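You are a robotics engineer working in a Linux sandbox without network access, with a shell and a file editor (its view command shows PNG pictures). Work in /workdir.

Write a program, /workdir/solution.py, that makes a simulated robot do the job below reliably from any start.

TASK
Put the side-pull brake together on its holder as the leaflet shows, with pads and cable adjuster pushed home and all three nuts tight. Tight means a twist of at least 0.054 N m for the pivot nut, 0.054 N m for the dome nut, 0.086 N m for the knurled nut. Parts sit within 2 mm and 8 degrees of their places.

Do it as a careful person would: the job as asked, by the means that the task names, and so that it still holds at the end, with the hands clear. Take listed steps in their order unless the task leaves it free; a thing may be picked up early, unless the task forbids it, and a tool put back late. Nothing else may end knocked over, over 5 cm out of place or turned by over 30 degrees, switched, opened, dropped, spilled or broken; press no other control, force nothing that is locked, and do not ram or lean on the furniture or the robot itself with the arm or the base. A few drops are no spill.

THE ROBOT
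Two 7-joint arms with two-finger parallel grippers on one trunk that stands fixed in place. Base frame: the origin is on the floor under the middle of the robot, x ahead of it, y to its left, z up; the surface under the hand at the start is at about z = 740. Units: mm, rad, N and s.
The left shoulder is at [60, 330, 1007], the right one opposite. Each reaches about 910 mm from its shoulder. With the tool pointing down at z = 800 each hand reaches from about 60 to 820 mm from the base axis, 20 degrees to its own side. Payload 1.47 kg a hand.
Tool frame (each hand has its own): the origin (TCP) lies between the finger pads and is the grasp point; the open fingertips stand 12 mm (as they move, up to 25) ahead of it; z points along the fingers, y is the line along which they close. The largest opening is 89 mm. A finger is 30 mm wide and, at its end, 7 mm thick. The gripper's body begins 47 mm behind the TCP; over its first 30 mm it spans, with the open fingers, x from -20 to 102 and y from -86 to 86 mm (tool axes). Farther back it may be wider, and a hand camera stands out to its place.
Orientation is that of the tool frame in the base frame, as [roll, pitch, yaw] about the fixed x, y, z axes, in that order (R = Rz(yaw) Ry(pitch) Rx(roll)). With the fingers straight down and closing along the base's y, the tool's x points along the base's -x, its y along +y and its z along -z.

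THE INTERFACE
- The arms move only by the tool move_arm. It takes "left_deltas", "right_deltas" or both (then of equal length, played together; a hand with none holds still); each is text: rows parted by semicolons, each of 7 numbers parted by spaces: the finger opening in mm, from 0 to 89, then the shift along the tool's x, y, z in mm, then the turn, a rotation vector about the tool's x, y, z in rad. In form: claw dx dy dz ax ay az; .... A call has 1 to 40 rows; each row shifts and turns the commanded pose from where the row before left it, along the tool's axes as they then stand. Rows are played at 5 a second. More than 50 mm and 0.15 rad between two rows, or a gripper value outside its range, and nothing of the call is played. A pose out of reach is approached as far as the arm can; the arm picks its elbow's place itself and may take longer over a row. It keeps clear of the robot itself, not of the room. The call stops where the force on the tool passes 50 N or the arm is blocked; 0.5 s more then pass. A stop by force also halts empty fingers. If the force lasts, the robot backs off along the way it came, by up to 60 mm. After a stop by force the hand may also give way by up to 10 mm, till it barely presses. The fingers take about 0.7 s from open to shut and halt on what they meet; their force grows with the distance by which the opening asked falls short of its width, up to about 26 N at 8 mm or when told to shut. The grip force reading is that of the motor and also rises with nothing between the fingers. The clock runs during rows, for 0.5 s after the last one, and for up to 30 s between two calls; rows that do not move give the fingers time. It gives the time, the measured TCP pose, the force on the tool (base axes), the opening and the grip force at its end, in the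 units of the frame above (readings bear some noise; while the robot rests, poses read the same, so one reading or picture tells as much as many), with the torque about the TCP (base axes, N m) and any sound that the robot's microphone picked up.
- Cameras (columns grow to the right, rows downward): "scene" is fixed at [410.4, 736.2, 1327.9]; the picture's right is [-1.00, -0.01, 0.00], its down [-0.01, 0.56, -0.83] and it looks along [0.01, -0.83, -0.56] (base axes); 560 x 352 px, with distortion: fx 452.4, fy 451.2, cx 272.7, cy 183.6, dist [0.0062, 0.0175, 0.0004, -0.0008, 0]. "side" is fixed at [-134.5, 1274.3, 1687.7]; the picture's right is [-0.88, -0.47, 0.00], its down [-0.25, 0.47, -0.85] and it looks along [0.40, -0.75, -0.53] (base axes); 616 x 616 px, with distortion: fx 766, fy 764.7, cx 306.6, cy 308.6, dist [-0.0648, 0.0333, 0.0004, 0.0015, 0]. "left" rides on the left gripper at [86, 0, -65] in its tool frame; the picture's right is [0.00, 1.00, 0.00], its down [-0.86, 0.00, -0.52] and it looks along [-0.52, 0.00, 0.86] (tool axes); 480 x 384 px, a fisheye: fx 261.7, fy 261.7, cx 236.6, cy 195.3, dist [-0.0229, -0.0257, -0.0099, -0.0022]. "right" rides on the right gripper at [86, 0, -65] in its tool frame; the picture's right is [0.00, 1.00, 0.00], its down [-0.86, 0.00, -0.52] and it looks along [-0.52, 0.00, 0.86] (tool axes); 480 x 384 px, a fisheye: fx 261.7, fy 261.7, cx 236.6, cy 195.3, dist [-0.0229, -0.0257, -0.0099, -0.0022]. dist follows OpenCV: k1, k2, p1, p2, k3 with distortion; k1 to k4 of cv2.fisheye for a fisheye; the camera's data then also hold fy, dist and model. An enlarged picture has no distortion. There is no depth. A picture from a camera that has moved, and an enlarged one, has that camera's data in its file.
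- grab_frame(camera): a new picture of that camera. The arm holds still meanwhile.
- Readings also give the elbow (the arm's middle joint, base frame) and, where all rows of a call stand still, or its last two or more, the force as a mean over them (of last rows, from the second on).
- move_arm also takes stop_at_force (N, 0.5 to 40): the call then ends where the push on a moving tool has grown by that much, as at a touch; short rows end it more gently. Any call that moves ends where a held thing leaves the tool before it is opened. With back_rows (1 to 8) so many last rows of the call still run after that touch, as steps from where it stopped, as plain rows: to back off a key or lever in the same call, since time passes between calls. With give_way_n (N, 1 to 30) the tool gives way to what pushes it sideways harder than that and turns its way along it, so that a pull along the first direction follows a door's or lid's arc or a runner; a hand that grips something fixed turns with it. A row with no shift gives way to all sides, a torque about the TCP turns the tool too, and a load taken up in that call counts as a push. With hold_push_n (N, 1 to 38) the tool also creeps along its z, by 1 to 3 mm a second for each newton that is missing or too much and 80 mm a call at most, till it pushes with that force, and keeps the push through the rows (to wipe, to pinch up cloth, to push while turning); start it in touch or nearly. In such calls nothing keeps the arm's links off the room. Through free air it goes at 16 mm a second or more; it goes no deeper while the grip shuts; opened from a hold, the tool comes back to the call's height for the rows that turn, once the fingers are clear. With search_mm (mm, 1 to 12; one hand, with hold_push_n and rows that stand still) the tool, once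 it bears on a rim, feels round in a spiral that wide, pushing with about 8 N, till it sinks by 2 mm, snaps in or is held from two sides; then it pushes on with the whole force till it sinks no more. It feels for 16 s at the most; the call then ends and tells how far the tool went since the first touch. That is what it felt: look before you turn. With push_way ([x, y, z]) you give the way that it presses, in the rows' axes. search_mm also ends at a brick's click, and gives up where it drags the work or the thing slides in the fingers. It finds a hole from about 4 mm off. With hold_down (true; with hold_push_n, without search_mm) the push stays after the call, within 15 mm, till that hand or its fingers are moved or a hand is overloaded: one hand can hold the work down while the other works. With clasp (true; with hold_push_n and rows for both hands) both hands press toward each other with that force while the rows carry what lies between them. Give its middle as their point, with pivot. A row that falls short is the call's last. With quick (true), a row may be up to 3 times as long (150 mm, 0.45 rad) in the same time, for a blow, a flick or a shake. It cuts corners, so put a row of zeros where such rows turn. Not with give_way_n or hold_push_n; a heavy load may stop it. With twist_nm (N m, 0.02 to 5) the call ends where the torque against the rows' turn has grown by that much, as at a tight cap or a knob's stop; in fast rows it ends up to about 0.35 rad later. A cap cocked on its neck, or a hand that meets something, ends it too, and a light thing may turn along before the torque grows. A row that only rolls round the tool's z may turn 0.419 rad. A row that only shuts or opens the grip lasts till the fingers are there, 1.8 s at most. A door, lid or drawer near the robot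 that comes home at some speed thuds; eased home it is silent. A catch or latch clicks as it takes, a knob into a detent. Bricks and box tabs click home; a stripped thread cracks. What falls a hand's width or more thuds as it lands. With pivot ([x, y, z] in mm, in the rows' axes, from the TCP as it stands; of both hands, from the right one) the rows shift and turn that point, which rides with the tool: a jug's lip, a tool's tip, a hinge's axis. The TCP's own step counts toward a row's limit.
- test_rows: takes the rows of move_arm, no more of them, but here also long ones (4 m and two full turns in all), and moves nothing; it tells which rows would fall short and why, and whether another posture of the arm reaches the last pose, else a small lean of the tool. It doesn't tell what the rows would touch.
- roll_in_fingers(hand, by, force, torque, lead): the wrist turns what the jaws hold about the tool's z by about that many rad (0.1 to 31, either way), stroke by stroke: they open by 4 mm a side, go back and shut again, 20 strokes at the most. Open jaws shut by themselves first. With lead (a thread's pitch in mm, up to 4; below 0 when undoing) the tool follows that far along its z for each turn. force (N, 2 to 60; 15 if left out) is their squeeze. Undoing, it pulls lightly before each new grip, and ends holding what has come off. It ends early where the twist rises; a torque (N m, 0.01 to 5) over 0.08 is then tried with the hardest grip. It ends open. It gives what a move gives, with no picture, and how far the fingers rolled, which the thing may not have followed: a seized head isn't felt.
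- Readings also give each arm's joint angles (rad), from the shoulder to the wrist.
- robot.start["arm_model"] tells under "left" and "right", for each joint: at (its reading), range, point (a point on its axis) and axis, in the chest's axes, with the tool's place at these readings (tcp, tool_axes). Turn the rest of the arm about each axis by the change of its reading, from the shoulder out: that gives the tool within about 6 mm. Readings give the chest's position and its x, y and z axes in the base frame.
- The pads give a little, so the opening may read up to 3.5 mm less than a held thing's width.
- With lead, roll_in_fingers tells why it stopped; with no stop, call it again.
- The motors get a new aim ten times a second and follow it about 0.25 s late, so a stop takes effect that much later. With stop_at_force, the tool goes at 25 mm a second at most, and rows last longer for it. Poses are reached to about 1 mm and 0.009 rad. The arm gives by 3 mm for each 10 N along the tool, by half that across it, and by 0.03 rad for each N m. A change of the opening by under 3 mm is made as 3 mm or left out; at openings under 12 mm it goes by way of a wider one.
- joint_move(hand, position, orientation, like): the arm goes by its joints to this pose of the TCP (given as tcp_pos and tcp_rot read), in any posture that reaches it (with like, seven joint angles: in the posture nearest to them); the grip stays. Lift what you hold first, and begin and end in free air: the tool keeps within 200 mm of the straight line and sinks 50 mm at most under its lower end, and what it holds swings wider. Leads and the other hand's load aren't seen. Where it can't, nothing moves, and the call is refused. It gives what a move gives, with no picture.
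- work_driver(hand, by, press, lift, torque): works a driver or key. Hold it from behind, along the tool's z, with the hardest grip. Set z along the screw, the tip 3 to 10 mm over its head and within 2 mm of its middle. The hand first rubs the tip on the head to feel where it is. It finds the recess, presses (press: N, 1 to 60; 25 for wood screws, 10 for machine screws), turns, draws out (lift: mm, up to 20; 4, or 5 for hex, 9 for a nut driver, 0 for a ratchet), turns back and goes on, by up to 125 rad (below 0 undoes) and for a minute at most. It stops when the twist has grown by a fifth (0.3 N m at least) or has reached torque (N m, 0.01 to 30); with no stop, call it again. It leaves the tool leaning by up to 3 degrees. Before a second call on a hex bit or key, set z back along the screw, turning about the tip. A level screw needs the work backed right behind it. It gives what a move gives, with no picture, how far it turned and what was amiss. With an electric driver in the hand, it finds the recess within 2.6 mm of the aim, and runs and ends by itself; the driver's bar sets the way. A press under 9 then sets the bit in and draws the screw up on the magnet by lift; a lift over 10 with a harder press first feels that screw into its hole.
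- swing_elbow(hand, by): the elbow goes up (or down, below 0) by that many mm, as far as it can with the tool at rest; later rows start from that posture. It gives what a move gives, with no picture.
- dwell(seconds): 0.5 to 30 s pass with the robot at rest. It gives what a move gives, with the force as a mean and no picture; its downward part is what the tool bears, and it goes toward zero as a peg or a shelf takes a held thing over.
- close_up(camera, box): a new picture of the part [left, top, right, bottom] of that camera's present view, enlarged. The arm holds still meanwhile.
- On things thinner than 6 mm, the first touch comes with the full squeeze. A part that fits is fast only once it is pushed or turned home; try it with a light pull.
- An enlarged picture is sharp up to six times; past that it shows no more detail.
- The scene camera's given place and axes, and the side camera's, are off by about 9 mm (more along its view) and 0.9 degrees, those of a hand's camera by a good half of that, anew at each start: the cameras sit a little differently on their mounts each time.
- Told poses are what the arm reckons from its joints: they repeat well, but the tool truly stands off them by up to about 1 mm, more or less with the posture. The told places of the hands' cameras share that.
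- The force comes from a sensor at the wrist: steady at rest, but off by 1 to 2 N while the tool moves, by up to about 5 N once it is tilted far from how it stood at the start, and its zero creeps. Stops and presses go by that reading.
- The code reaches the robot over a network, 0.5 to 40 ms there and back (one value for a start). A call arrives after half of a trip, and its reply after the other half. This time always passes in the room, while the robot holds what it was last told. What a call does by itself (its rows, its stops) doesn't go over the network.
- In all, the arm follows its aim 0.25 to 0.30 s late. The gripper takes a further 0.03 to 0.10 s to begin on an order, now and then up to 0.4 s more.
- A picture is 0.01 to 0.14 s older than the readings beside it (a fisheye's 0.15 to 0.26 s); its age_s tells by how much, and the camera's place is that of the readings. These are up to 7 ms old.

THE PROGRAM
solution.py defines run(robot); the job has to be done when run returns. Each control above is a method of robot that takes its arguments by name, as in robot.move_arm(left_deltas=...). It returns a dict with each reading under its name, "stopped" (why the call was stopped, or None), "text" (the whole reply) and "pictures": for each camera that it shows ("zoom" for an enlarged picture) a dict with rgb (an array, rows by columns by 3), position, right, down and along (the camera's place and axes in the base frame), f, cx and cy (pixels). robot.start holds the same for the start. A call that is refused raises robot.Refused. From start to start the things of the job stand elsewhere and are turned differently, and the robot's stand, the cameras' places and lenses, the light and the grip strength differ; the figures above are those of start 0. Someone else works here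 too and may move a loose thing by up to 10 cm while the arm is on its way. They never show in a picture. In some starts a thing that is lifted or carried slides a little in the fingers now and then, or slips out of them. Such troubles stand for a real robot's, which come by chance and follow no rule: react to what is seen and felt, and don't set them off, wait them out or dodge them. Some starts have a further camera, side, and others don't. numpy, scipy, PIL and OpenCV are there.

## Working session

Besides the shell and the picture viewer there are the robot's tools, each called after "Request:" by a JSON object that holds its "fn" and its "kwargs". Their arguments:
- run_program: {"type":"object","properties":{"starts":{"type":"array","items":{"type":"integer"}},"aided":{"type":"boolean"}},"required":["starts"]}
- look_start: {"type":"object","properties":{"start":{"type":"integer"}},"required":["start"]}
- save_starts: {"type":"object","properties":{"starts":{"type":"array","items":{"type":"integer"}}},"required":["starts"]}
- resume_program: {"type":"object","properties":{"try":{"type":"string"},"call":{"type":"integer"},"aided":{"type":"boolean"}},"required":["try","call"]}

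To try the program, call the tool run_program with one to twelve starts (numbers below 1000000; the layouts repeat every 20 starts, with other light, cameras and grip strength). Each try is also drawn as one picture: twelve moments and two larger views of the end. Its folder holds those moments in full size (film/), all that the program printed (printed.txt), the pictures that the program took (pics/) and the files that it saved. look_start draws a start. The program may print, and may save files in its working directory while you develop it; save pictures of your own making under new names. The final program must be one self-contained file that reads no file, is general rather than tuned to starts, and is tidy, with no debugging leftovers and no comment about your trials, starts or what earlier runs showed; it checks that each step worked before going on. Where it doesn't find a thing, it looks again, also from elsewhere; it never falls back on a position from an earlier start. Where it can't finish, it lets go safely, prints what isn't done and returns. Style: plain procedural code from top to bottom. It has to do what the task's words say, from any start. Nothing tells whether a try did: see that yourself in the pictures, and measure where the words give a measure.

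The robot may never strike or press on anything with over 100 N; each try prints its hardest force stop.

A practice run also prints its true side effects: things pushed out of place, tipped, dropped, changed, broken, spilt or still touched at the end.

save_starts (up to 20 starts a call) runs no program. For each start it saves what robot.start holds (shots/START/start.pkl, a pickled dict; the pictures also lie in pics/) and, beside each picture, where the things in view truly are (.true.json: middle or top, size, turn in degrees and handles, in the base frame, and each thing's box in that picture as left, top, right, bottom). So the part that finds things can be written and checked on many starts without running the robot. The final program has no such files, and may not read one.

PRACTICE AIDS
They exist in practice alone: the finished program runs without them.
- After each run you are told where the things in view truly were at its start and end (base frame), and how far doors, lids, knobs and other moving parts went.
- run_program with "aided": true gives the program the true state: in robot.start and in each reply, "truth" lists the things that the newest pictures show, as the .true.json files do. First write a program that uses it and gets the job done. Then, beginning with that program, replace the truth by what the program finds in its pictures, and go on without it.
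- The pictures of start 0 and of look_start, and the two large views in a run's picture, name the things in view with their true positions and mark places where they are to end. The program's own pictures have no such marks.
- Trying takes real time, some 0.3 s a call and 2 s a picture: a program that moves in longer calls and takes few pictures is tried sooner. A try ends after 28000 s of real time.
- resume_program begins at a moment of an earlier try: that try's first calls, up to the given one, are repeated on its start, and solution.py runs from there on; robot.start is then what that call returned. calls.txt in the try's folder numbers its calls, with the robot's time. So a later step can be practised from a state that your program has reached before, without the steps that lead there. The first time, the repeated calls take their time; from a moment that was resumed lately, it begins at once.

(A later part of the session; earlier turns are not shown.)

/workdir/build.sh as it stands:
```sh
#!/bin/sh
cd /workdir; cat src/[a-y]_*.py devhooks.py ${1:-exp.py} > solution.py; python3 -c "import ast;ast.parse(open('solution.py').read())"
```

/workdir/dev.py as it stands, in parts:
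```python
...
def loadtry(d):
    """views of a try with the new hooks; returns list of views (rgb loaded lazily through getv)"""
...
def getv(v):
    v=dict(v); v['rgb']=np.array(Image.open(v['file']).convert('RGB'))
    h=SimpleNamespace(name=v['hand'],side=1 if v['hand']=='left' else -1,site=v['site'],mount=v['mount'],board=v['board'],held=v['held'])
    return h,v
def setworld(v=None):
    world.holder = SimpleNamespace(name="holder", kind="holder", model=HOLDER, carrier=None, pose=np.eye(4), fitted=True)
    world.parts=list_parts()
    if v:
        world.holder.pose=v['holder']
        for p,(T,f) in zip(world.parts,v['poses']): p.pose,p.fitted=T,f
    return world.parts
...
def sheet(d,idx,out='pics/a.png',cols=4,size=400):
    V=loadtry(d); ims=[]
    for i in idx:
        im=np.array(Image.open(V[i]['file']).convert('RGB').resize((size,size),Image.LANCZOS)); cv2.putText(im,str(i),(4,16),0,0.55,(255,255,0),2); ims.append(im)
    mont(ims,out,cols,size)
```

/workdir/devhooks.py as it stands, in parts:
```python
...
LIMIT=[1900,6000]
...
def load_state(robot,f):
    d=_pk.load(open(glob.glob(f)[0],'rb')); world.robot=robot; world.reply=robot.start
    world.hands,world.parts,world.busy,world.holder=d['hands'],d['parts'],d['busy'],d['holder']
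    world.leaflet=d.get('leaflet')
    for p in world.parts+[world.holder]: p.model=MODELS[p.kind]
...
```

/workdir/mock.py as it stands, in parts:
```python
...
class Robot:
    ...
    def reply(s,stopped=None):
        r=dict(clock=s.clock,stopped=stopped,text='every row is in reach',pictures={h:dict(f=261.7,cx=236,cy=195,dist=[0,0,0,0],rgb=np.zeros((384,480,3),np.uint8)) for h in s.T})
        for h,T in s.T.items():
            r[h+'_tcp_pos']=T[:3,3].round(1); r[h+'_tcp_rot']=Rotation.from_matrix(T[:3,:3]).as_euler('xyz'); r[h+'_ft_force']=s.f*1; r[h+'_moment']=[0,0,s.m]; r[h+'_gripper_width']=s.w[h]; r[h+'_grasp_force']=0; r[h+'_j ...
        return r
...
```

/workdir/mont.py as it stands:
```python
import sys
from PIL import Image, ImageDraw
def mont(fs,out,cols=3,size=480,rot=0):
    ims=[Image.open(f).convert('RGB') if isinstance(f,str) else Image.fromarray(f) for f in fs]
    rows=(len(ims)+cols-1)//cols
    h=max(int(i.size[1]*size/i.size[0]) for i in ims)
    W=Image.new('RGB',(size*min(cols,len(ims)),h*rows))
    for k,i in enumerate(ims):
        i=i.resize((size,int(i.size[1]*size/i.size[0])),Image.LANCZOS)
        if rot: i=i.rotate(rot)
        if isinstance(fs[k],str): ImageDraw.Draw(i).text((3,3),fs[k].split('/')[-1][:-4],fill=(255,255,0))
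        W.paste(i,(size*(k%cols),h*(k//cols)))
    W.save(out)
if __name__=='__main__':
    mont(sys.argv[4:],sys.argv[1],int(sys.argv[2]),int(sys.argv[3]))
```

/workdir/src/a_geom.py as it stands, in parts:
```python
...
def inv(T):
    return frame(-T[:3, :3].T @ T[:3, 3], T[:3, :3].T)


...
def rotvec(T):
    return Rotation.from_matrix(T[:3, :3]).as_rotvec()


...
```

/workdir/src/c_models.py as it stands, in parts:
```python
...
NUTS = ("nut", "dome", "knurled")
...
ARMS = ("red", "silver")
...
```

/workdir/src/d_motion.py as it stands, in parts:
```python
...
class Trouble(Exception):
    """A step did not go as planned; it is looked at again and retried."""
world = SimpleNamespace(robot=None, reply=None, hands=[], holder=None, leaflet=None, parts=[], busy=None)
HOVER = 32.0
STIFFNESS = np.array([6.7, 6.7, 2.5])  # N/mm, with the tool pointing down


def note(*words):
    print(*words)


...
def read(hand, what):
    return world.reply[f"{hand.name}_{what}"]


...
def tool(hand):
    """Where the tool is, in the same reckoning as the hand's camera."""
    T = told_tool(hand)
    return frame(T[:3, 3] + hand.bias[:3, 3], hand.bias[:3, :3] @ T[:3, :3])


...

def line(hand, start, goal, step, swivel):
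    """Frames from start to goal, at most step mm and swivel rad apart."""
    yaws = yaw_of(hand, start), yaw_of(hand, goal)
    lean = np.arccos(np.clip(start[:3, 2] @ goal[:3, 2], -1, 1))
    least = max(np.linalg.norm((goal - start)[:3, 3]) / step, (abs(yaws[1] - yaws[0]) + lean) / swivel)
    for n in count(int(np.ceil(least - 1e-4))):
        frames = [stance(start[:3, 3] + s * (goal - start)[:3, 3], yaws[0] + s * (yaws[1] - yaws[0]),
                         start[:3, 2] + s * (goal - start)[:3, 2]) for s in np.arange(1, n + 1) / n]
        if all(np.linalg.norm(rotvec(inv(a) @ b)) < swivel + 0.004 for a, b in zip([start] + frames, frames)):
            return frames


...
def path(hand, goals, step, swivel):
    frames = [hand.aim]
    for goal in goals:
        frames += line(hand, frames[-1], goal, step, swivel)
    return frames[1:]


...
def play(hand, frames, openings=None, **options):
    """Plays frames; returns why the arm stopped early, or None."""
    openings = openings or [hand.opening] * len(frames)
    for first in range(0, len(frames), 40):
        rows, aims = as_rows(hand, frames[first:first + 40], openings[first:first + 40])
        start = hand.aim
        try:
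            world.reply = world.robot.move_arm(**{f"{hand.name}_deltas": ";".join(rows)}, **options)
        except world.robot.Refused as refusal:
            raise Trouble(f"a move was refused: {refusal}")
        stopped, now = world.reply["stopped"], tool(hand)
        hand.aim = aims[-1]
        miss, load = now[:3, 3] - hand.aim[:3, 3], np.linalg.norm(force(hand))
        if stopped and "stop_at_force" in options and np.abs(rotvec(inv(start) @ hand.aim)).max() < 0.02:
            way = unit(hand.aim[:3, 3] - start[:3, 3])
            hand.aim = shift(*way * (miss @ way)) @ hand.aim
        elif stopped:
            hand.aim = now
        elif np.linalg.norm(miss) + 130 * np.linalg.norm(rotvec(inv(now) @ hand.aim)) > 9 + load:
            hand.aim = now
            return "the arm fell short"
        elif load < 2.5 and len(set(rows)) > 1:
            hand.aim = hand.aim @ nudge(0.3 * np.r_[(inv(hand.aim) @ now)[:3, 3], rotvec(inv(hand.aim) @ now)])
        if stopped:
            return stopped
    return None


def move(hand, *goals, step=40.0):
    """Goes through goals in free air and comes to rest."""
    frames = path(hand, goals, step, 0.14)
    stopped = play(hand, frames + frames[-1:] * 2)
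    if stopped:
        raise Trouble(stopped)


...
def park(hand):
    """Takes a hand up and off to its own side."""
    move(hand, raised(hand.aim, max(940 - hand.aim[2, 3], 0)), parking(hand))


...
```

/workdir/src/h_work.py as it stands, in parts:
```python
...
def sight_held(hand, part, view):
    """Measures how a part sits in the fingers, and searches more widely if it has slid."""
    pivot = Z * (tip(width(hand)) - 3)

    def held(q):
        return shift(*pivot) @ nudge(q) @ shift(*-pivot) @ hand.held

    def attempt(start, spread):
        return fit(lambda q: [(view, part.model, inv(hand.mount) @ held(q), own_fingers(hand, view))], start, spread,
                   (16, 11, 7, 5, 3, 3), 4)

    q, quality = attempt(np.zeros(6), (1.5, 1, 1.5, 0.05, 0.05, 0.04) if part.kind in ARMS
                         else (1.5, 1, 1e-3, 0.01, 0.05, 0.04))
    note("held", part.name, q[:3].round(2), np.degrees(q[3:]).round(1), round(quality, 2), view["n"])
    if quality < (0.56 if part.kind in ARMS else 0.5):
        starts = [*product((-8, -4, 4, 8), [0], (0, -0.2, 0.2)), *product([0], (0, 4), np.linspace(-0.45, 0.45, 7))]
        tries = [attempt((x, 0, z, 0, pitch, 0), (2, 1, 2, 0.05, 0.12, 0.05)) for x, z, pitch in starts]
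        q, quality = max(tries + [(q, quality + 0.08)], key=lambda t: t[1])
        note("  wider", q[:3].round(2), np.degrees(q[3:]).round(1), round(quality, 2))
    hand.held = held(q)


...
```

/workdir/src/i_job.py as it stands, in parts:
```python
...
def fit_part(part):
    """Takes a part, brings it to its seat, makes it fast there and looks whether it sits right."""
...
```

Request:
{"fn": "resume_program", "kwargs": {"try": "036_start203", "call": 85}}

```text
start 203: the program ran to its end; ended at 115 s after 5 calls; force stops 0; side effects: none; picture: runs/037_start203/film.png
truly, at the start (base frame, mm): pivot spacer middle [702.0, 51.0, 744.0], turned -110.0 degrees; return spring middle [635.0, 70.0, 760.0], turned -90.0 degrees; brass washer middle [570.0, 145.0, 758.0], turned -90.0 degrees; red brake arm middle [624.0, -242.0, 766.0], turned -90.0 degrees; nylon washer middle [570.0, 100.0, 758.0], turned -90.0 degrees; silver brake arm middle [446.0, -214.0, 756.0], turned -102.0 degrees; brass washer middle [570.0, 55.0, 758.0], turned -90.0 degrees; brake pad middle [382.0, 124.0, 761.0], turned -168.0 degrees; brake pad middle [473.0, -12.0, 770.0], turned -47.0 degrees; cable adjuster middle [442.0, 145.0, 755.0], turned -90.0 degrees; cable washer middle [510.0, 55.0, 758.0], turned -90.0 degrees; pivot nut middle [510.0, 145.0, 759.0], turned -90.0 degrees; dome nut middle [510.0, 100.0, 762.0], turned -90.0 degrees; knurled nut middle [451.0, -96.0, 753.0], turned -141.0 degrees; brake holder middle [571.0, -64.0, 779.0], turned -90.0 degrees; brake board middle [545.0, -70.0, 758.0], turned -90.0 degrees
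truly, at the end (base frame, mm): pivot spacer middle [702.0, 51.0, 744.0], turned -110.0 degrees; return spring middle [635.0, 70.0, 760.0], turned -90.0 degrees; brass washer middle [570.0, 145.0, 758.0], turned -90.0 degrees; red brake arm middle [624.0, -242.0, 766.0], turned -90.0 degrees; nylon washer middle [570.0, 100.0, 758.0], turned -90.0 degrees; silver brake arm middle [446.0, -214.0, 756.0], turned -102.0 degrees; brass washer middle [570.0, 55.0, 758.0], turned -90.0 degrees; brake pad middle [382.0, 124.0, 761.0], turned -168.0 degrees; brake pad middle [473.0, -12.0, 770.0], turned -47.0 degrees; cable adjuster middle [442.0, 145.0, 755.0], turned -90.0 degrees; cable washer middle [510.0, 55.0, 758.0], turned -90.0 degrees; pivot nut middle [510.0, 145.0, 759.0], turned -90.0 degrees; dome nut middle [510.0, 100.0, 762.0], turned -90.0 degrees; knurled nut middle [451.0, -96.0, 753.0], turned -141.0 degrees
```

Request:
{"fn": "resume_program", "kwargs": {"try": "036_start208", "call": 98}}

```text
start 208: the program ran to its end; ended at 155 s after 14 calls; force stops 0; side effects: brk spacer is still touched; picture: runs/038_start208/film.png
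truly, at the start (base frame, mm): pivot spacer middle [521.0, 74.0, 753.0], turned -169.0 degrees; return spring middle [485.0, 20.0, 760.0], turned -90.0 degrees; brass washer middle [420.0, 95.0, 758.0], turned -90.0 degrees; red brake arm middle [506.0, -237.0, 758.0], turned 176.0 degrees; nylon washer middle [420.0, 50.0, 758.0], turned -90.0 degrees; silver brake arm middle [313.0, -279.0, 756.0], turned -123.0 degrees; brass washer middle [420.0, 5.0, 758.0], turned -90.0 degrees; brake pad middle [233.0, -71.0, 761.0], turned 71.0 degrees; brake pad middle [515.0, -56.0, 770.0], turned 39.0 degrees; cable adjuster middle [292.0, 95.0, 755.0], turned -90.0 degrees; cable washer middle [360.0, 5.0, 758.0], turned -90.0 degrees; pivot nut middle [360.0, 95.0, 759.0], turned -90.0 degrees; dome nut middle [360.0, 50.0, 762.0], turned -90.0 degrees; knurled nut middle [315.0, -172.0, 753.0], turned -99.0 degrees; brake holder middle [421.0, -114.0, 779.0], turned -90.0 degrees; brake board middle [395.0, -120.0, 758.0], turned -90.0 degrees
truly, at the end (base frame, mm): pivot spacer middle [436.0, -115.0, 867.0], turned -96.0 degrees; return spring middle [485.0, 20.0, 760.0], turned -90.0 degrees; brass washer middle [420.0, 95.0, 758.0], turned -90.0 degrees; red brake arm middle [506.0, -237.0, 758.0], turned 176.0 degrees; nylon washer middle [420.0, 50.0, 758.0], turned -90.0 degrees; silver brake arm middle [313.0, -279.0, 756.0], turned -123.0 degrees; brass washer middle [420.0, 5.0, 758.0], turned -90.0 degrees; brake pad middle [233.0, -71.0, 761.0], turned 71.0 degrees; brake pad middle [515.0, -56.0, 770.0], turned 39.0 degrees; cable adjuster middle [292.0, 95.0, 755.0], turned -90.0 degrees; cable washer middle [360.0, 5.0, 758.0], turned -90.0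 degrees; pivot nut middle [360.0, 95.0, 759.0], turned -90.0 degrees; dome nut middle [360.0, 50.0, 762.0], turned -90.0 degrees; knurled nut middle [315.0, -172.0, 753.0], turned -99.0 degrees; brake holder middle [421.0, -114.0, 779.0], turned -90.0 degrees; brake board middle [395.0, -120.0, 758.0], turned -90.0 degrees
```

```bash
cd /workdir && cat runs/037_start203/log.txt | cut -c1-900; echo; cat runs/038_start208/log.txt | cut -c1-1000
```

```text
107 [('right', array([ 330., -470.,  999.]), [-2.224, 1.23, 2.271, 2.402, -0.819, 1.73, -1.773]), ('left', array([706.,  33., 899.]), [0.496, 1.127, -0.244, 0.504, 0.218, 1.517, -0.867])]
108 SHORT left from [706.  33. 899.] 1.9 to [ 330.  470. 1000.] 1.0 at [705.  34. 909.] 1.9 lean 0 19 j0 [0.496, 1.127, -0.244, 0.504, 0.218, 1.517, -0.867] [318.0, 205.1, 1086.1] j [0.48, 1.169, -0.236, 0.396, 0.215, 1.58, -0.859] [323.1, 207.1, 1074.0] 
108 T the arm fell short
109 SHORT left from [705.  34. 909.] 1.9 to [ 330.  470. 1000.] 1.0 at [702.  35. 919.] 1.9 lean 0 18 j0 [0.48, 1.169, -0.236, 0.396, 0.215, 1.58, -0.859] [323.1, 207.1, 1074.0] j [0.475, 1.168, -0.237, 0.37, 0.215, 1.606, -0.857] [323.0, 208.1, 1075.1] 
109 T the arm fell short
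110 SHORT left from [702.  35. 919.] 1.9 to [ 330.  470. 1000.] 1.0 at [701.  36. 923.] 1.9 lean 0 18 j0 [0.475, 1.168, -0.237, 0.37, 0.215, 1.606, -0.857] [323.0, 208.1, 1075.1] j [0.475, 1.161, -0.237, 0.37, 0.215, 1.614, -0.855] [323.0, 209.0, 1076.8] 
110 T the arm fell short
110 SHORT left from [701.  36. 923.] 1.9 to [ 330.  470. 1000.] 1.0 at [699.  37. 932.] 1.9 lean 0 18 j0 [0.475, 1.161, -0.237, 0.37, 0.215, 1.614, -0.855] [323.0, 209.0, 1076.8] j [0.457, 1.087, -0.106, 0.475, 0.093, 1.576, -0.836] [317.1, 209.9, 1097.0] 
110 T the arm fell short
115 clock: 114.7
left_tcp_pos: [328.1, 468.6, 998.2]
left_tcp_rot: [-3.14, 0.005, -2.136]
left_ft_force: [0.0, 0.1, -0.2]
left_mean force: [-0.47, 0.57, 0.07]
left_moment: [-0.01, -0.01, -0.01]
left_gripper_width: 88.8
left_grasp_force: 0.1
left_joint angles: [0.042, -0.675, -0.414, 2.489, -0.265, 1.29, -2.351]
left_elbow: [-85.1, 356.8, 1265.8]
right_tcp_pos: [330.8, -471.0, 998.0]
right_tcp_rot: [3.136, 0.0, 2.143]
right_ft_force: [-0.3, 0.1, 0.4]
right_mean force: [-0.17, 0.04, 0.33]
right_moment: [-0.01, -0.03, 0.01]
right_gripper_width: 88.8
right_grasp_force: 0.0
right_joint angles: [-2.222, 1.23, 2.271, 2.402, -0.819, 1.73, -1.773]
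right_elbow: [-69.0, -564.8, 1137.1]
left joints allow a turn about the tool's z of: [1.92, -6.283]
chest position: [-0.1, 0.0, 1007.0]
chest axes: [[1.0, 0.0, 0.0], [0.0, 1.0, 0.0], [0.0, 0.0, 1.0]]

137 PLAN fitting_plans pivot spacer left 0.5 26 [ 0.   0.  26.1] yaws 0.28 1.57 leans [0. 0.] z 18.0 unreachable 0
141 hover pivot spacer 0.43 [ 0.5 -0.4  0. ] 0
148 reached False [-0.05 -0.3  -0.48] [0.  0.  0.4]
149 closed 18.0 18 28.2 [0.  0.2 0.5]
155 SHORT left from [521.  74. 810.] 0.27 to [ 433. -119.  847.] 1.57 at [ 436. -113.  889.] 1.53 lean 0 16 j0 [2.763, -0.672, -2.147, 1.958, -0.723, 0.916, -1.878] [266.8, 364.9, 1219.0] j [3.058, -1.183, -1.595, 1.595, -1.183, 1.532, -0.11] [335.1, 301.1, 1116.9] 
155 T the arm fell short
155 clock: 154.6
left_tcp_pos: [436.0, -114.2, 888.9]
left_tcp_rot: [3.141, -0.007, -1.61]
left_ft_force: [0.4, 0.1, 0.2]
left_moment: [-0.04, 0.07, 0.0]
left_gripper_width: 18.0
left_grasp_force: 27.8
left_joint angles: [3.058, -1.183, -1.595, 1.595, -1.183, 1.532, -0.11]
left_elbow: [335.1, 301.1, 1116.9]
left hand out of reach, approached as far as the arm can: row 12 (row 12: joint 1 at its end (1 is at the shoulder); short by 7.0 mm and 0.035 rad)
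right_tcp_pos: [329.7, -468.2, 999.5]
right_tcp_rot: [3.141, 0.007, 2.14]
right_ft_force: [0.1, -0.4, 0.5]
right_moment: [0.07, 0.0, 0.0]
right_gripper_width: 88.9
right_grasp_force: 0.0
right_joint angles: [0.831, -1.138, -0.848, 2.419, -0.759, 1.651, -1.829]
right_elbow: [-80.0, -542.2, 1160.9]
left joints allow a turn about the tool's z of: [2.967, -3.142]
chest position: [0.0, 0.1, 1007.0]
chest axes: [[1.0, 0.0, 0.0], [0.0, 1.0, 0.0001], [0.0, -0.0001, 1.0]]
```

```bash
cd /workdir && cp -r src src_bak_0715 && python3 - <<'EOF'
import re
p='src/d_motion.py'; s=open(p).read()
s=s.replace('''STIFFNESS = np.array([6.7, 6.7, 2.5])  # N/mm, with the tool pointing down
''','''STIFFNESS = np.array([6.7, 6.7, 2.5])  # N/mm, with the tool pointing down
SHORT = "the arm fell short"
''')
s=s.replace('''def line(hand, start, goal, step, swivel):''','''def apart(A, B):
    """How far two tool frames are from each other, turns counted at the wrist."""
    return np.linalg.norm((A - B)[:3, 3]) + 130 * np.linalg.norm(rotvec(inv(A) @ B))


def line(hand, start, goal, step, swivel):''')
s=s.replace('''        elif np.linalg.norm(miss) + 130 * np.linalg.norm(rotvec(inv(now) @ hand.aim)) > 9 + load:
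            hand.aim = now
            return "the arm fell short"''','''        elif apart(now, hand.aim) > 9 + load:
            hand.aim = now
            return SHORT''')
s=s.replace('''    """Goes through goals in free air and comes to rest."""
    frames = path(hand, goals, step, 0.14)
    stopped = play(hand, frames + frames[-1:] * 2)
    if stopped:
        raise Trouble(stopped)
''','''    """Goes through goals in free air and comes to rest; an arm that falls short on the way goes on from there."""
    for _ in range(5):
        frames = path(hand, goals, step, 0.14)
        if (stopped := play(hand, frames + frames[-1:] * 2)) != SHORT:
            break
        goals = frames[np.argmin([apart(hand.aim, T) for T in frames]) + 2:] or frames[-1:]
    if stopped:
        raise Trouble(stopped)
''')
open(p,'w').write(s)
p='src/h_work.py'; s=open(p).read()
old=s[s.index('    q, quality = attempt(np.zeros(6), (1.5, 1, 1.5'):s.index('    hand.held = held(q)')]
new='''    # Only the arms are held so far from their middle that they can swivel.
    arm = part.kind in ARMS
    spread = (1.5, 1, 1.5, 0.05, 0.05, 0.04) if arm else (1.5, 1, 1e-3, 0.01, 0.05, 0.04)
    q, quality = attempt(np.zeros(6), spread)
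    note("held", part.name, q[:3].round(2), np.degrees(q[3:]).round(1), round(quality, 2), view["n"])
    if quality < (0.56 if arm else 0.5):
        starts = [(x, 0, 0) for x in (-8, -5, -2.5, 2.5, 5, 8)]
        if arm:
            starts = [*product((-8, -4, 4, 8), [0], (0, -0.2, 0.2)), *product([0], (0, 4), np.linspace(-0.45, 0.45, 7))]
            spread = (2, 1, 2, 0.05, 0.12, 0.05)
        tries = [attempt((x, 0, z, 0, pitch, 0), spread) for x, z, pitch in starts]
        q, quality = max(tries + [(q, quality + 0.08)], key=lambda t: t[1])
        note("  wider", q[:3].round(2), np.degrees(q[3:]).round(1), round(quality, 2))
'''
s=s.replace(old,new)
open(p,'w').write(s)
EOF
cat > t32.py <<'EOF'
exec(open('dev.py').read())
import re
world.reply={'clock':0}
for f in sorted(glob.glob('runs/03[1-6]_start*/log.txt'))+sorted(glob.glob('runs/027_start*/log.txt')):
    L=open(f).read().split('\n'); V=None
    for i,l in enumerate(L):
        m=re.match(r'(\d+) held (.*?) \[(.*?)\] \[(.*?)\] ([\d.]+) (\d+)',l)
        if m and not m[2].endswith('arm') and float(m[5])<0.53:
            try:
                V=V or loadtry(f[:-8])
                h,v=getv(V[int(m[6])]); P=setworld(v); part=[p for p in P if p.name==m[2]][0]
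            except Exception as e: print('skip',f,e); continue
            world.reply[h.name+'_gripper_width']=v['opening']
            print(f[5:-8]); sight_held(h,part,v)
EOF
python3 t32.py | paste -sd' ' | sed 's/ 0[23][0-9]_start/\n&/g' | cut -c1-200
```

```text
035_start62 held second brass washer [-1.39  0.01 -0.  ] [0.  0.8 0. ] 0.38 60   wider [-3.62  0.08  0.  ] [-0.  -1.4  0. ] 0.74
 035_start65 held nylon washer [-0.14 -0.29 -0.  ] [-0.  -2.5 -0.1] 0.44 51   wider [-0.94  0.1   0.  ] [ 0.   1.2 -0. ] 0.66
 035_start70 held first brass washer [-0.58 -0.16 -0.  ] [-0.  -1.9 -0. ] 0.51 45
 035_start70 held nylon washer [ 0.31 -0.08 -0.  ] [-0.  -1.2 -0. ] 0.47 51   wider [-0.41  0.07  0.  ] [-0.  2. -0.] 0.62
 035_start71 held dome nut [-0.38 -0.02 -0.  ] [-0.   0.2  0.1] 0.51 71
 035_start73 held first brass washer [-0.71 -0.14 -0.  ] [ 0.  -0.2  0. ] 0.34 45   wider [-2.43  0.01 -0.  ] [ 0.   0.5 -0. ] 0.78
 035_start74 held dome nut [-1.18  0.02 -0.  ] [-0.   0.4  0. ] 0.5 81
 035_start76 held nylon washer [-0.21  0.01 -0.  ] [-0.   0.2  0. ] 0.48 68   wider [-0.63  0.15  0.  ] [-0.   2.2 -0. ] 0.66
 036_start201 held nylon washer [-0.69 -0.22 -0.  ] [ 0.  -1.9 -0. ] 0.44 52   wider [-1.46 -0.04  0.  ] [-0.  1.  0.] 0.64
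 036_start203 held dome nut [-1.28  0.05 -0.  ] [ 0.   0.2 -0. ] 0.41 67   wider [-1.28  0.05 -0.  ] [ 0.   0.2 -0. ] 0.49
 036_start218 held dome nut [-0.56  0.04 -0.  ] [0.  0.1 0. ] 0.45 82   wider [-0.56  0.04 -0.  ] [0.  0.1 0. ] 0.53
 036_start218 held dome nut [ 0.04 -0.   -0.  ] [ 0.  -0.1 -0. ] 0.47 96   wider [ 0.04 -0.   -0.  ] [ 0.  -0.1 -0. ] 0.55
 036_start218 held dome nut [-0.29 -0.01 -0.  ] [-0.   0.   0.1] 0.45 101   wider [-0.29 -0.01 -0.  ] [-0.   0.   0.1] 0.53
 036_start218 held dome nut [ 0.01  0.02 -0.  ] [ 0.  -0.1 -0. ] 0.46 108   wider [ 0.01  0.02 -0.  ] [ 0.  -0.1 -0. ] 0.54
 036_start218 held dome nut [-0.13 -0.08 -0.  ] [-0.   0.   0.1] 0.49 113   wider [-0.13 -0.08 -0.  ] [-0.   0.   0.1] 0.57
 027_start27 held nylon washer [-0.84 -0.18 -0.  ] [-0.  -1.3  0. ] 0.44 60   wider [-1.54  0.1   0.  ] [-0.   1.5  0. ] 0.68
 027_start32 held nylon washer [-0.11 -0.05 -0.  ] [ 0.  -0.1 -0. ] 0.5 67   wider [-0.55  0.1   0.  ] [0.  2.1 0. ] 0.66
```

```bash
cd /workdir && for f in $(grep -l "left the tool" runs/*/log.txt); do echo "== $f"; grep -B3 -A9 "left the tool" $f | grep -E "PLAN|closed|TROUBLE|found|DONE|no plan|put down" | cut -c1-150; done | head -90; sed -n '/left the tool/,$p' runs/036_start201/log.txt | head -30 | cut -c1-160
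```

```text
== runs/027_start27/log.txt
568 TROUBLE stopped in row 7 (left hand): the held thing left the tool; the commanded pose is now the measured one
581 PLAN fitting_plans pivot nut right 0.9 18 [ 0.   0.  25.4] yaws -1.37 -1.57 leans [0. 0.] z 50.0 unreachable 0
594 closed 10.0 10 26.9 [-3.2 -1.2  0.4]
== runs/027_start32/log.txt
370 closed 17.5 17.9 27.9 [ 0.1  0.3 -0.2]
375 TROUBLE stopped in row 5 (right hand): the held thing left the tool; the commanded pose is now the measured one
400   found red arm [ 605.7 -178.1  759.1] 18
400 PLAN fitting_plans red arm right 4.5 21 [ 0.8 29.  23.8] yaws -1.46 -1.5 leans [18.  0.] z 34.0 unreachable 0
== runs/035_start71/log.txt
460 closed 16.4 17 27.8 [ 0.9 -0.1  0. ]
464 TROUBLE stopped in row 5 (right hand): the held thing left the tool; the commanded pose is now the measured one
480   found silver arm [ 356.6 -237.3  751.4] 15
480 PLAN fitting_plans silver arm right 3.1 25 [-13.8  23.2  23.8] yaws 0.3 -0.76 leans [15.  0.] z 42.0 unreachable 0
500 closed 16.4 17 28.3 [ 0.6 -0.4 -0.1]
867 closed 15.9 16 28.1 [ 0.3 -0.3  0.1]
870 TROUBLE stopped in row 5 (right hand): the held thing left the tool; the commanded pose is now the measured one
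886   found knurled nut [367.5 -36.2 753.9] 0
886 PLAN fitting_plans knurled nut right 2.2 24 [ 0.   0.  26.8] yaws -2.61 -1.55 leans [0. 0.] z 42.0 unreachable 0
899 closed 15.9 16 27.6 [ 0.7 -0.6  0.1]
== runs/036_start201/log.txt
433 closed 10.1 10 27.8 [0.2 0.3 0.1]
440 TROUBLE stopped in row 18 (left hand): the held thing left the tool; the commanded pose is now the measured one
472   found pivot nut [ 453.8 -113.5  770.6] 0
472 no plan fitting_plans 0 0
== runs/036_start206/log.txt
264 closed 17.3 16.9 27.7 [ 0.1 -0.2 -0.2]
268 TROUBLE stopped in row 5 (right hand): the held thing left the tool; the commanded pose is now the measured one
282   found red arm [ 554.9 -153.3  759.5] 16
282 PLAN fitting_plans red arm right 3.1 25 [-13.5 -23.3  23.8] yaws -0.86 -2.36 leans [16.  0.] z 34.0 unreachable 0
301 closed 17.3 16.9 28.8 [ 0.6 -0.2 -0.3]
== runs/036_start209/log.txt
160 closed 18.1 18 27.8 [-0.1 -0.5  0.3]
164 TROUBLE stopped in row 6 (left hand): the held thing left the tool; the commanded pose is now the measured one
187   found pivot spacer [594.5 121.3 753.3] 0
187 PLAN fitting_plans pivot spacer left 0.0 26 [ 0.   0.  26.1] yaws 1.32 1.57 leans [0. 0.] z 18.0 unreachable 0
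== runs/036_start218/log.txt
348 closed 17.6 17.5 27.4 [-0.2  0.5 -0.4]
352 TROUBLE stopped in row 5 (right hand): the held thing left the tool; the commanded pose is now the measured one
365   found red arm [ 556.9 -118.2  755.6] 7
365 PLAN fitting_plans red arm right 5.4 25 [-15.3 -25.1  23.6] yaws -0.59 -2.36 leans [5. 7.] z 34.0 unreachable 0
384 closed 17.2 16.9 27.8 [-0.4  0.   0.3]
440 TROUBLE stopped in row 18 (left hand): the held thing left the tool; the commanded pose is now the measured one
448 holder [ 0.24 -0.51  0.1 ] 0.74 at [-0.2 -0.1] 0.0 arms [(-0.4, array([ 0.2, -0.2])), (-0.5, array([ 0.1, -0. ]))]
448 REAL 898 cpu 48
455 seat pivot nut 0.03 [ 0.24 -0.33  8.09] [ 0.1  0.  -2.7] 63
461 seat pivot nut 0.06 [ 0.23 -0.31  7.94] [ 0.   0.1 22.4] 64
464 blobs black [(0.87, array([-29.,   7.])), (0.51, array([123., -40.])), (0.46, array([120., -88.])), (0.38, array([-8., 15.]))]
466 examined right [-29.   7.   5.] [] 66
472 examined right [-29.   7.   5.] [('nut', 0.6)] 67
472   found pivot nut [ 453.8 -113.5  770.6] 0
472 no plan fitting_plans 0 0
472 no plan turning_plans 0 0
472 no plan shifting_plans 0 0
472 no plan fitting_plans 0 0
472 no plan turning_plans 0 0
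472 no plan shifting_plans 0 0
472 TROUBLE the pivot nut cannot be gripped as it lies
487 holder [ 0.24 -0.23  0.08] 0.73 at [-0.  -0.3] -0.1 arms [(-0.5, array([ 0.3, -0.2])), (-0.5, array([ 0.1, -0.1]))]
487 REAL 964 cpu 62
490 examined right [-31.   6.  23.] [] 69
494 examined right [-31.   6.  23.] [('nut', 0.62)] 70
494   found pivot nut [ 453.7 -113.6  770.6] 0
494 no plan fitting_plans 0 0
494 no plan turning_plans 0 0
494 no plan shifting_plans 0 0
494 no plan fitting_plans 0 0
494 no plan turning_plans 0 0
494 no plan shifting_plans 0 0
494 TROUBLE the pivot nut cannot be gripped as it lies
508 holder [0.2  0.09 0.07] 0.73 at [ 0.2 -0.2] -0.1 arms [(-0.5, array([ 0.4, -0.2])), (-0.5, array([ 0.1, -0.1]))]
508 REAL 1000 cpu 74
```

```bash
cd /workdir && grep -B7 -A8 "left the tool" runs/027_start27/log.txt | cut -c1-200; grep -B6 "left the tool" runs/036_start201/log.txt | cut -c1-200; cat runs/036_start201/printed.txt | head; grep -E " 4(3[0-9]|4[01])\.[0-9] s" runs/036_start201/calls.txt; grep -E " 5(5[5-9]|6[0-9])\.[0-9] s" runs/027_start27/calls.txt; for s in 209 218 206; do echo $s; grep -c . runs/036_start$s/log.txt; done
```

```text
545 slide True 5.5 [ 0.1 -0.1 -0.1]
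545 range 0.1 4.6
550 stroke False 0.0 6.5 [-4.2  1.1  0.7] 0.03 10.0 
551   pull 2 [-3.1  0.4 -2.4] [-0.2  0.5 82.8]
552   pull 3.5 [-2.5 -0.1 -4.9] [-0.2  0.5 82.8]
553 ENGAGED pivot nut True
562 stroke False 3.0 5.9 [-2.6  1.8 -0.6] 0.03 10.0 
568 TROUBLE stopped in row 7 (left hand): the held thing left the tool; the commanded pose is now the measured one
576 holder [ 0.26  0.05 -0.06] 0.71 at [0.8 0.3] 0.0 arms [(1.2, array([ 0.4, -0.3])), (-0.1, array([ 0. , -0.2]))]
576 REAL 1100 cpu 52
577 seat pivot nut 0.75 [-0.19 -0.12  4.84] [ 0.1 -0.2 41.6] 73
581 PLAN fitting_plans pivot nut right 0.9 18 [ 0.   0.  25.4] yaws -1.37 -1.57 leans [0. 0.] z 50.0 unreachable 0
593 reached False [ 0.17  0.5  -0.68] [-0.4 -0.2 -0.3]
594 closed 10.0 10 26.9 [-3.2 -1.2  0.4]
596 slide True 3.87 [ 2.4  1.  -0.6]
598 slide True 3.87 [ 2.6  0.9 -0.6]
421 DONE second brass washer
421 REAL 852 cpu 47
421 PLAN fitting_plans pivot nut left 0.4 18 [ 0.   0.  25.4] yaws 1.05 3.14 leans [0. 0.] z 50.0 unreachable 0
425 hover pivot nut 0.78 [-1.3  0.4 -0. ] 61
432 reached False [ 0.21  0.36 -0.04] [ 0.3  0.3 -0.1]
433 closed 10.1 10 27.8 [0.2 0.3 0.1]
440 TROUBLE stopped in row 18 (left hand): the held thing left the tool; the commanded pose is now the measured one
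Not finished: the pivot nut cannot be gripped as it lies. Not fitted: pivot nut, dome nut, red arm's pad, silver arm's pad, cable adjuster, cable washer, knurled nut
288 430.9 s move_arm
289 431.8 s move_arm
290 433.0 s move_arm
291 434.4 s move_arm
292 435.9 s move_arm
293 440.1 s move_arm
294 441.2 s move_arm
398 557.7 s move_arm
399 561.5 s move_arm
400 565.7 s move_arm
401 567.6 s move_arm
402 569.1 s move_arm
209
361
218
299
206
324
```

```bash
cd /workdir && python3 - <<'EOF'
exec(open('dev.py').read())
sheet('runs/036_start201',[61,62,63,66,67,69],cols=3,size=500)
EOF
```

```text
(no output)
```

View /workdir/pics/a.png

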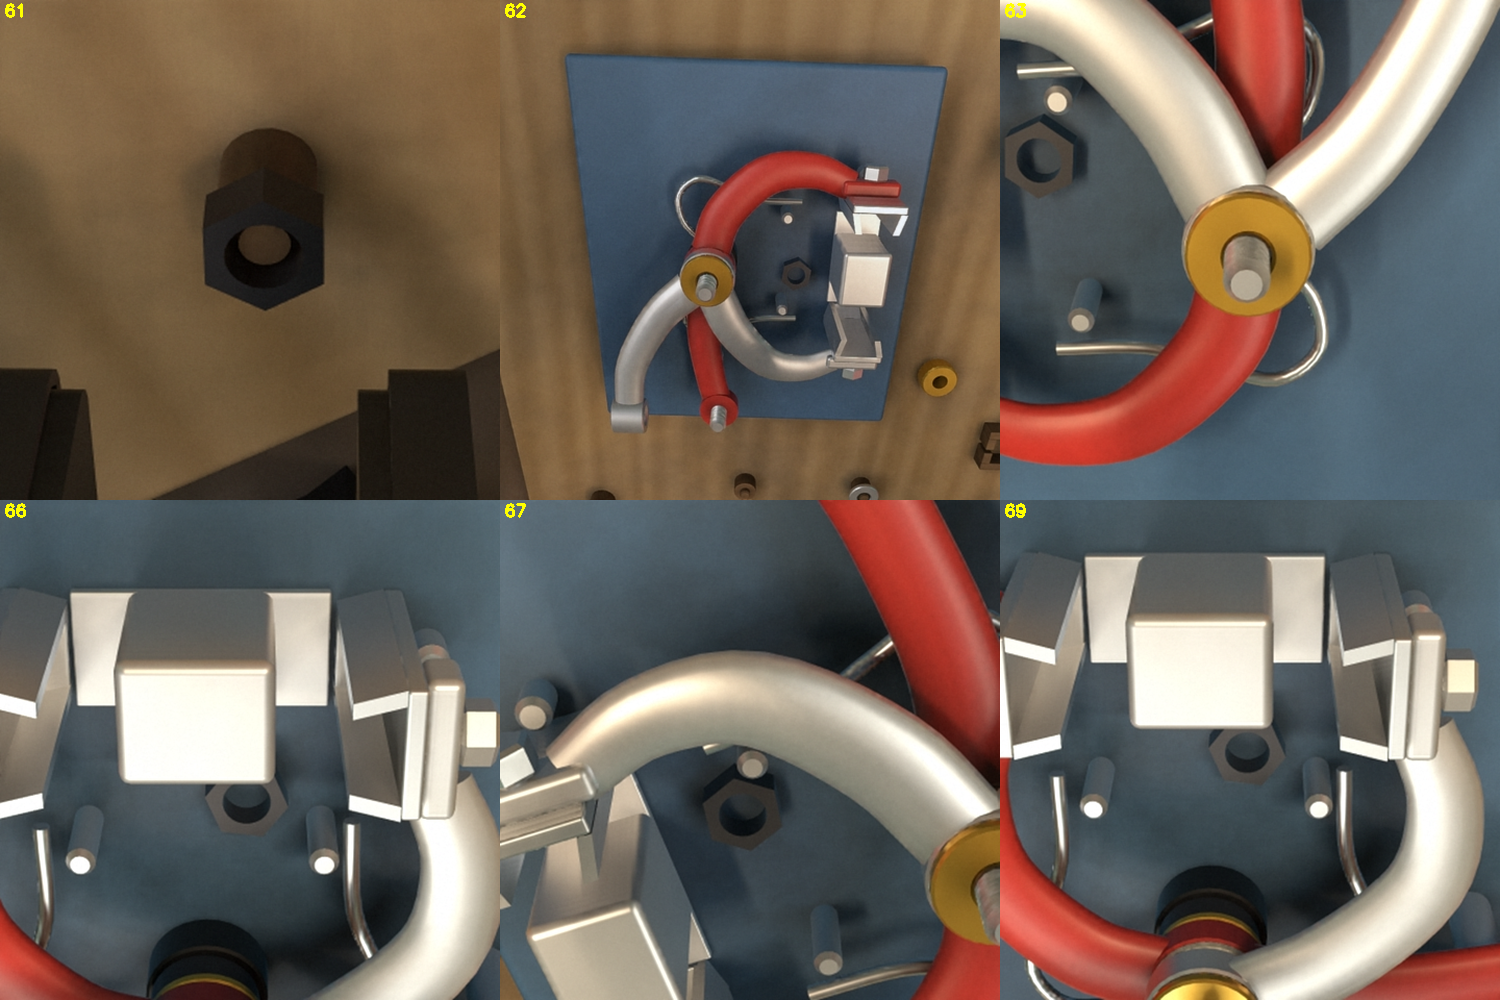

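```bash
cd /workdir && python3 - <<'EOF'
p='src/h_work.py'; s=open(p).read()
s=s.replace('''    spread = (1.5, 1, 1.5, 0.05, 0.05, 0.04) if arm else (1.5, 1, 1e-3, 0.01, 0.05, 0.04)
''','''    spread = (1.5, 1, 1.5, 0.05, 0.05, 0.04) if arm else (1.5, 1, 1e-3, 0.01, 0.01 if part.kind in NUTS else 0.05, 0.04)
''')
open(p,'w').write(s)
EOF
cat > exp.py <<'EOF'
LIMIT[:]=[2200,8000]
_mv=move
def move(hand,*g,**k):
    _mv(hand,*g,**k); note('   moved',hand.name,tool(hand)[:3,3].round(),(tool(hand)-g[-1])[:3,3].round(1),read(hand,'joint angles'))
def run(robot):
    c=robot.start['clock']
    try:
        if c<120:
            load_state(robot,'/workdir/runs/036_start203/state_00*')
            for h in world.hands: h.aim=tool(h)
            world.busy=world.hands[1]
            park(world.busy)
        elif c<200:
            load_state(robot,'/workdir/runs/036_start208/state_00_132*')
            fit_part(world.parts[0])
            park(world.busy)
        else:
            load_state(robot,'/workdir/runs/036_start209/state_05_381*')
            note(read(world.busy,'joint angles'))
            park(world.busy)
    except Trouble as t: note('T',t)
    note(world.reply['text'])
EOF
./build.sh exp.py
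```

```text
(no output)
```

Request:
{"fn": "resume_program", "kwargs": {"try": "036_start208", "call": 98}}

```text
start 208: the program ran to its end; ended at 158 s after 18 calls; force stops 0; side effects: brk spacer is still touched; picture: runs/039_start208/film.png
truly, at the start (base frame, mm): pivot spacer middle [521.0, 74.0, 753.0], turned -169.0 degrees; return spring middle [485.0, 20.0, 760.0], turned -90.0 degrees; brass washer middle [420.0, 95.0, 758.0], turned -90.0 degrees; red brake arm middle [506.0, -237.0, 758.0], turned 176.0 degrees; nylon washer middle [420.0, 50.0, 758.0], turned -90.0 degrees; silver brake arm middle [313.0, -279.0, 756.0], turned -123.0 degrees; brass washer middle [420.0, 5.0, 758.0], turned -90.0 degrees; brake pad middle [233.0, -71.0, 761.0], turned 71.0 degrees; brake pad middle [515.0, -56.0, 770.0], turned 39.0 degrees; cable adjuster middle [292.0, 95.0, 755.0], turned -90.0 degrees; cable washer middle [360.0, 5.0, 758.0], turned -90.0 degrees; pivot nut middle [360.0, 95.0, 759.0], turned -90.0 degrees; dome nut middle [360.0, 50.0, 762.0], turned -90.0 degrees; knurled nut middle [315.0, -172.0, 753.0], turned -99.0 degrees; brake holder middle [421.0, -114.0, 779.0], turned -90.0 degrees; brake board middle [395.0, -120.0, 758.0], turned -90.0 degrees
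truly, at the end (base frame, mm): pivot spacer middle [438.0, -116.0, 835.0], turned -95.0 degrees; return spring middle [485.0, 20.0, 760.0], turned -90.0 degrees; brass washer middle [420.0, 95.0, 758.0], turned -90.0 degrees; red brake arm middle [506.0, -237.0, 758.0], turned 176.0 degrees; nylon washer middle [420.0, 50.0, 758.0], turned -90.0 degrees; silver brake arm middle [313.0, -279.0, 756.0], turned -123.0 degrees; brass washer middle [420.0, 5.0, 758.0], turned -90.0 degrees; brake pad middle [233.0, -71.0, 761.0], turned 71.0 degrees; brake pad middle [515.0, -56.0, 770.0], turned 39.0 degrees; cable adjuster middle [292.0, 95.0, 755.0], turned -90.0 degrees; cable washer middle [360.0, 5.0, 758.0], turned -90.0 degrees; pivot nut middle [360.0, 95.0, 759.0], turned -90.0 degrees; dome nut middle [360.0, 50.0, 762.0], turned -90.0 degrees; knurled nut middle [315.0, -172.0, 753.0], turned -99.0 degrees; brake holder middle [421.0, -114.0, 779.0], turned -90.0 degrees; brake board middle [395.0, -120.0, 758.0], turned -90.0 degrees
```

Request:
{"fn": "resume_program", "kwargs": {"try": "036_start203", "call": 85}}

```text
start 203: the program ran to its end; ended at 112 s after 2 calls; force stops 0; side effects: none; picture: runs/040_start203/film.png
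truly, at the start (base frame, mm): pivot spacer middle [702.0, 51.0, 744.0], turned -110.0 degrees; return spring middle [635.0, 70.0, 760.0], turned -90.0 degrees; brass washer middle [570.0, 145.0, 758.0], turned -90.0 degrees; red brake arm middle [624.0, -242.0, 766.0], turned -90.0 degrees; nylon washer middle [570.0, 100.0, 758.0], turned -90.0 degrees; silver brake arm middle [446.0, -214.0, 756.0], turned -102.0 degrees; brass washer middle [570.0, 55.0, 758.0], turned -90.0 degrees; brake pad middle [382.0, 124.0, 761.0], turned -168.0 degrees; brake pad middle [473.0, -12.0, 770.0], turned -47.0 degrees; cable adjuster middle [442.0, 145.0, 755.0], turned -90.0 degrees; cable washer middle [510.0, 55.0, 758.0], turned -90.0 degrees; pivot nut middle [510.0, 145.0, 759.0], turned -90.0 degrees; dome nut middle [510.0, 100.0, 762.0], turned -90.0 degrees; knurled nut middle [451.0, -96.0, 753.0], turned -141.0 degrees; brake holder middle [571.0, -64.0, 779.0], turned -90.0 degrees; brake board middle [545.0, -70.0, 758.0], turned -90.0 degrees
truly, at the end (base frame, mm): pivot spacer middle [702.0, 51.0, 744.0], turned -110.0 degrees; return spring middle [635.0, 70.0, 760.0], turned -90.0 degrees; brass washer middle [570.0, 145.0, 758.0], turned -90.0 degrees; red brake arm middle [624.0, -242.0, 766.0], turned -90.0 degrees; nylon washer middle [570.0, 100.0, 758.0], turned -90.0 degrees; silver brake arm middle [446.0, -214.0, 756.0], turned -102.0 degrees; brass washer middle [570.0, 55.0, 758.0], turned -90.0 degrees; brake pad middle [382.0, 124.0, 761.0], turned -168.0 degrees; brake pad middle [473.0, -12.0, 770.0], turned -47.0 degrees; cable adjuster middle [442.0, 145.0, 755.0], turned -90.0 degrees; cable washer middle [510.0, 55.0, 758.0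], turned -90.0 degrees; pivot nut middle [510.0, 145.0, 759.0], turned -90.0 degrees; dome nut middle [510.0, 100.0, 762.0], turned -90.0 degrees; knurled nut middle [451.0, -96.0, 753.0], turned -141.0 degrees
```

Request:
{"fn": "resume_program", "kwargs": {"try": "036_start209", "call": 268}}

```text
start 209: the program ran to its end; ended at 388 s after 3 calls; force stops 0; side effects: none; picture: runs/041_start209/film.png
truly, at the start (base frame, mm): pivot spacer middle [616.0, 164.0, 753.0], turned -143.0 degrees; return spring middle [585.0, 70.0, 760.0], turned -90.0 degrees; brass washer middle [520.0, 145.0, 758.0], turned -90.0 degrees; red brake arm middle [574.0, -242.0, 766.0], turned -90.0 degrees; nylon washer middle [520.0, 100.0, 758.0], turned -90.0 degrees; silver brake arm middle [428.0, -256.0, 756.0], turned 111.0 degrees; brass washer middle [520.0, 55.0, 758.0], turned -90.0 degrees; brake pad middle [381.0, -111.0, 770.0], turned 162.0 degrees; brake pad middle [426.0, -8.0, 770.0], turned 144.0 degrees; cable adjuster middle [392.0, 145.0, 755.0], turned -90.0 degrees; cable washer middle [460.0, 55.0, 758.0], turned -90.0 degrees; pivot nut middle [460.0, 145.0, 759.0], turned -90.0 degrees; dome nut middle [460.0, 100.0, 762.0], turned -90.0 degrees; knurled nut middle [400.0, -140.0, 753.0], turned -90.0 degrees; brake holder middle [521.0, -64.0, 779.0], turned -90.0 degrees; brake board middle [495.0, -70.0, 758.0], turned -90.0 degrees
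truly, at the end (base frame, mm): pivot spacer middle [535.0, -70.0, 771.0], turned -124.0 degrees; return spring middle [525.0, -70.0, 778.0], turned -88.0 degrees; brass washer middle [520.0, 145.0, 758.0], turned -90.0 degrees; red brake arm middle [509.0, -58.0, 784.0], turned -90.0 degrees; nylon washer middle [535.0, -70.0, 790.0], turned 178.0 degrees; silver brake arm middle [428.0, -256.0, 756.0], turned 111.0 degrees; brass washer middle [535.0, -70.0, 782.0], turned -149.0 degrees; brake pad middle [381.0, -111.0, 770.0], turned 162.0 degrees; brake pad middle [426.0, -8.0, 770.0], turned 144.0 degrees; cable adjuster middle [393.0, 145.0, 755.0], turned -90.0 degrees; cable washer middle [460.0, 55.0, 758.0], turned -90.0 degrees; pivot nut middle [460.0, 145.0, 759.0], turned -90.0 degrees; dome nut middle [460.0, 100.0, 762.0], turned -90.0 degrees; knurled nut middle [400.0, -140.0, 753.0], turned -90.0 degrees
```

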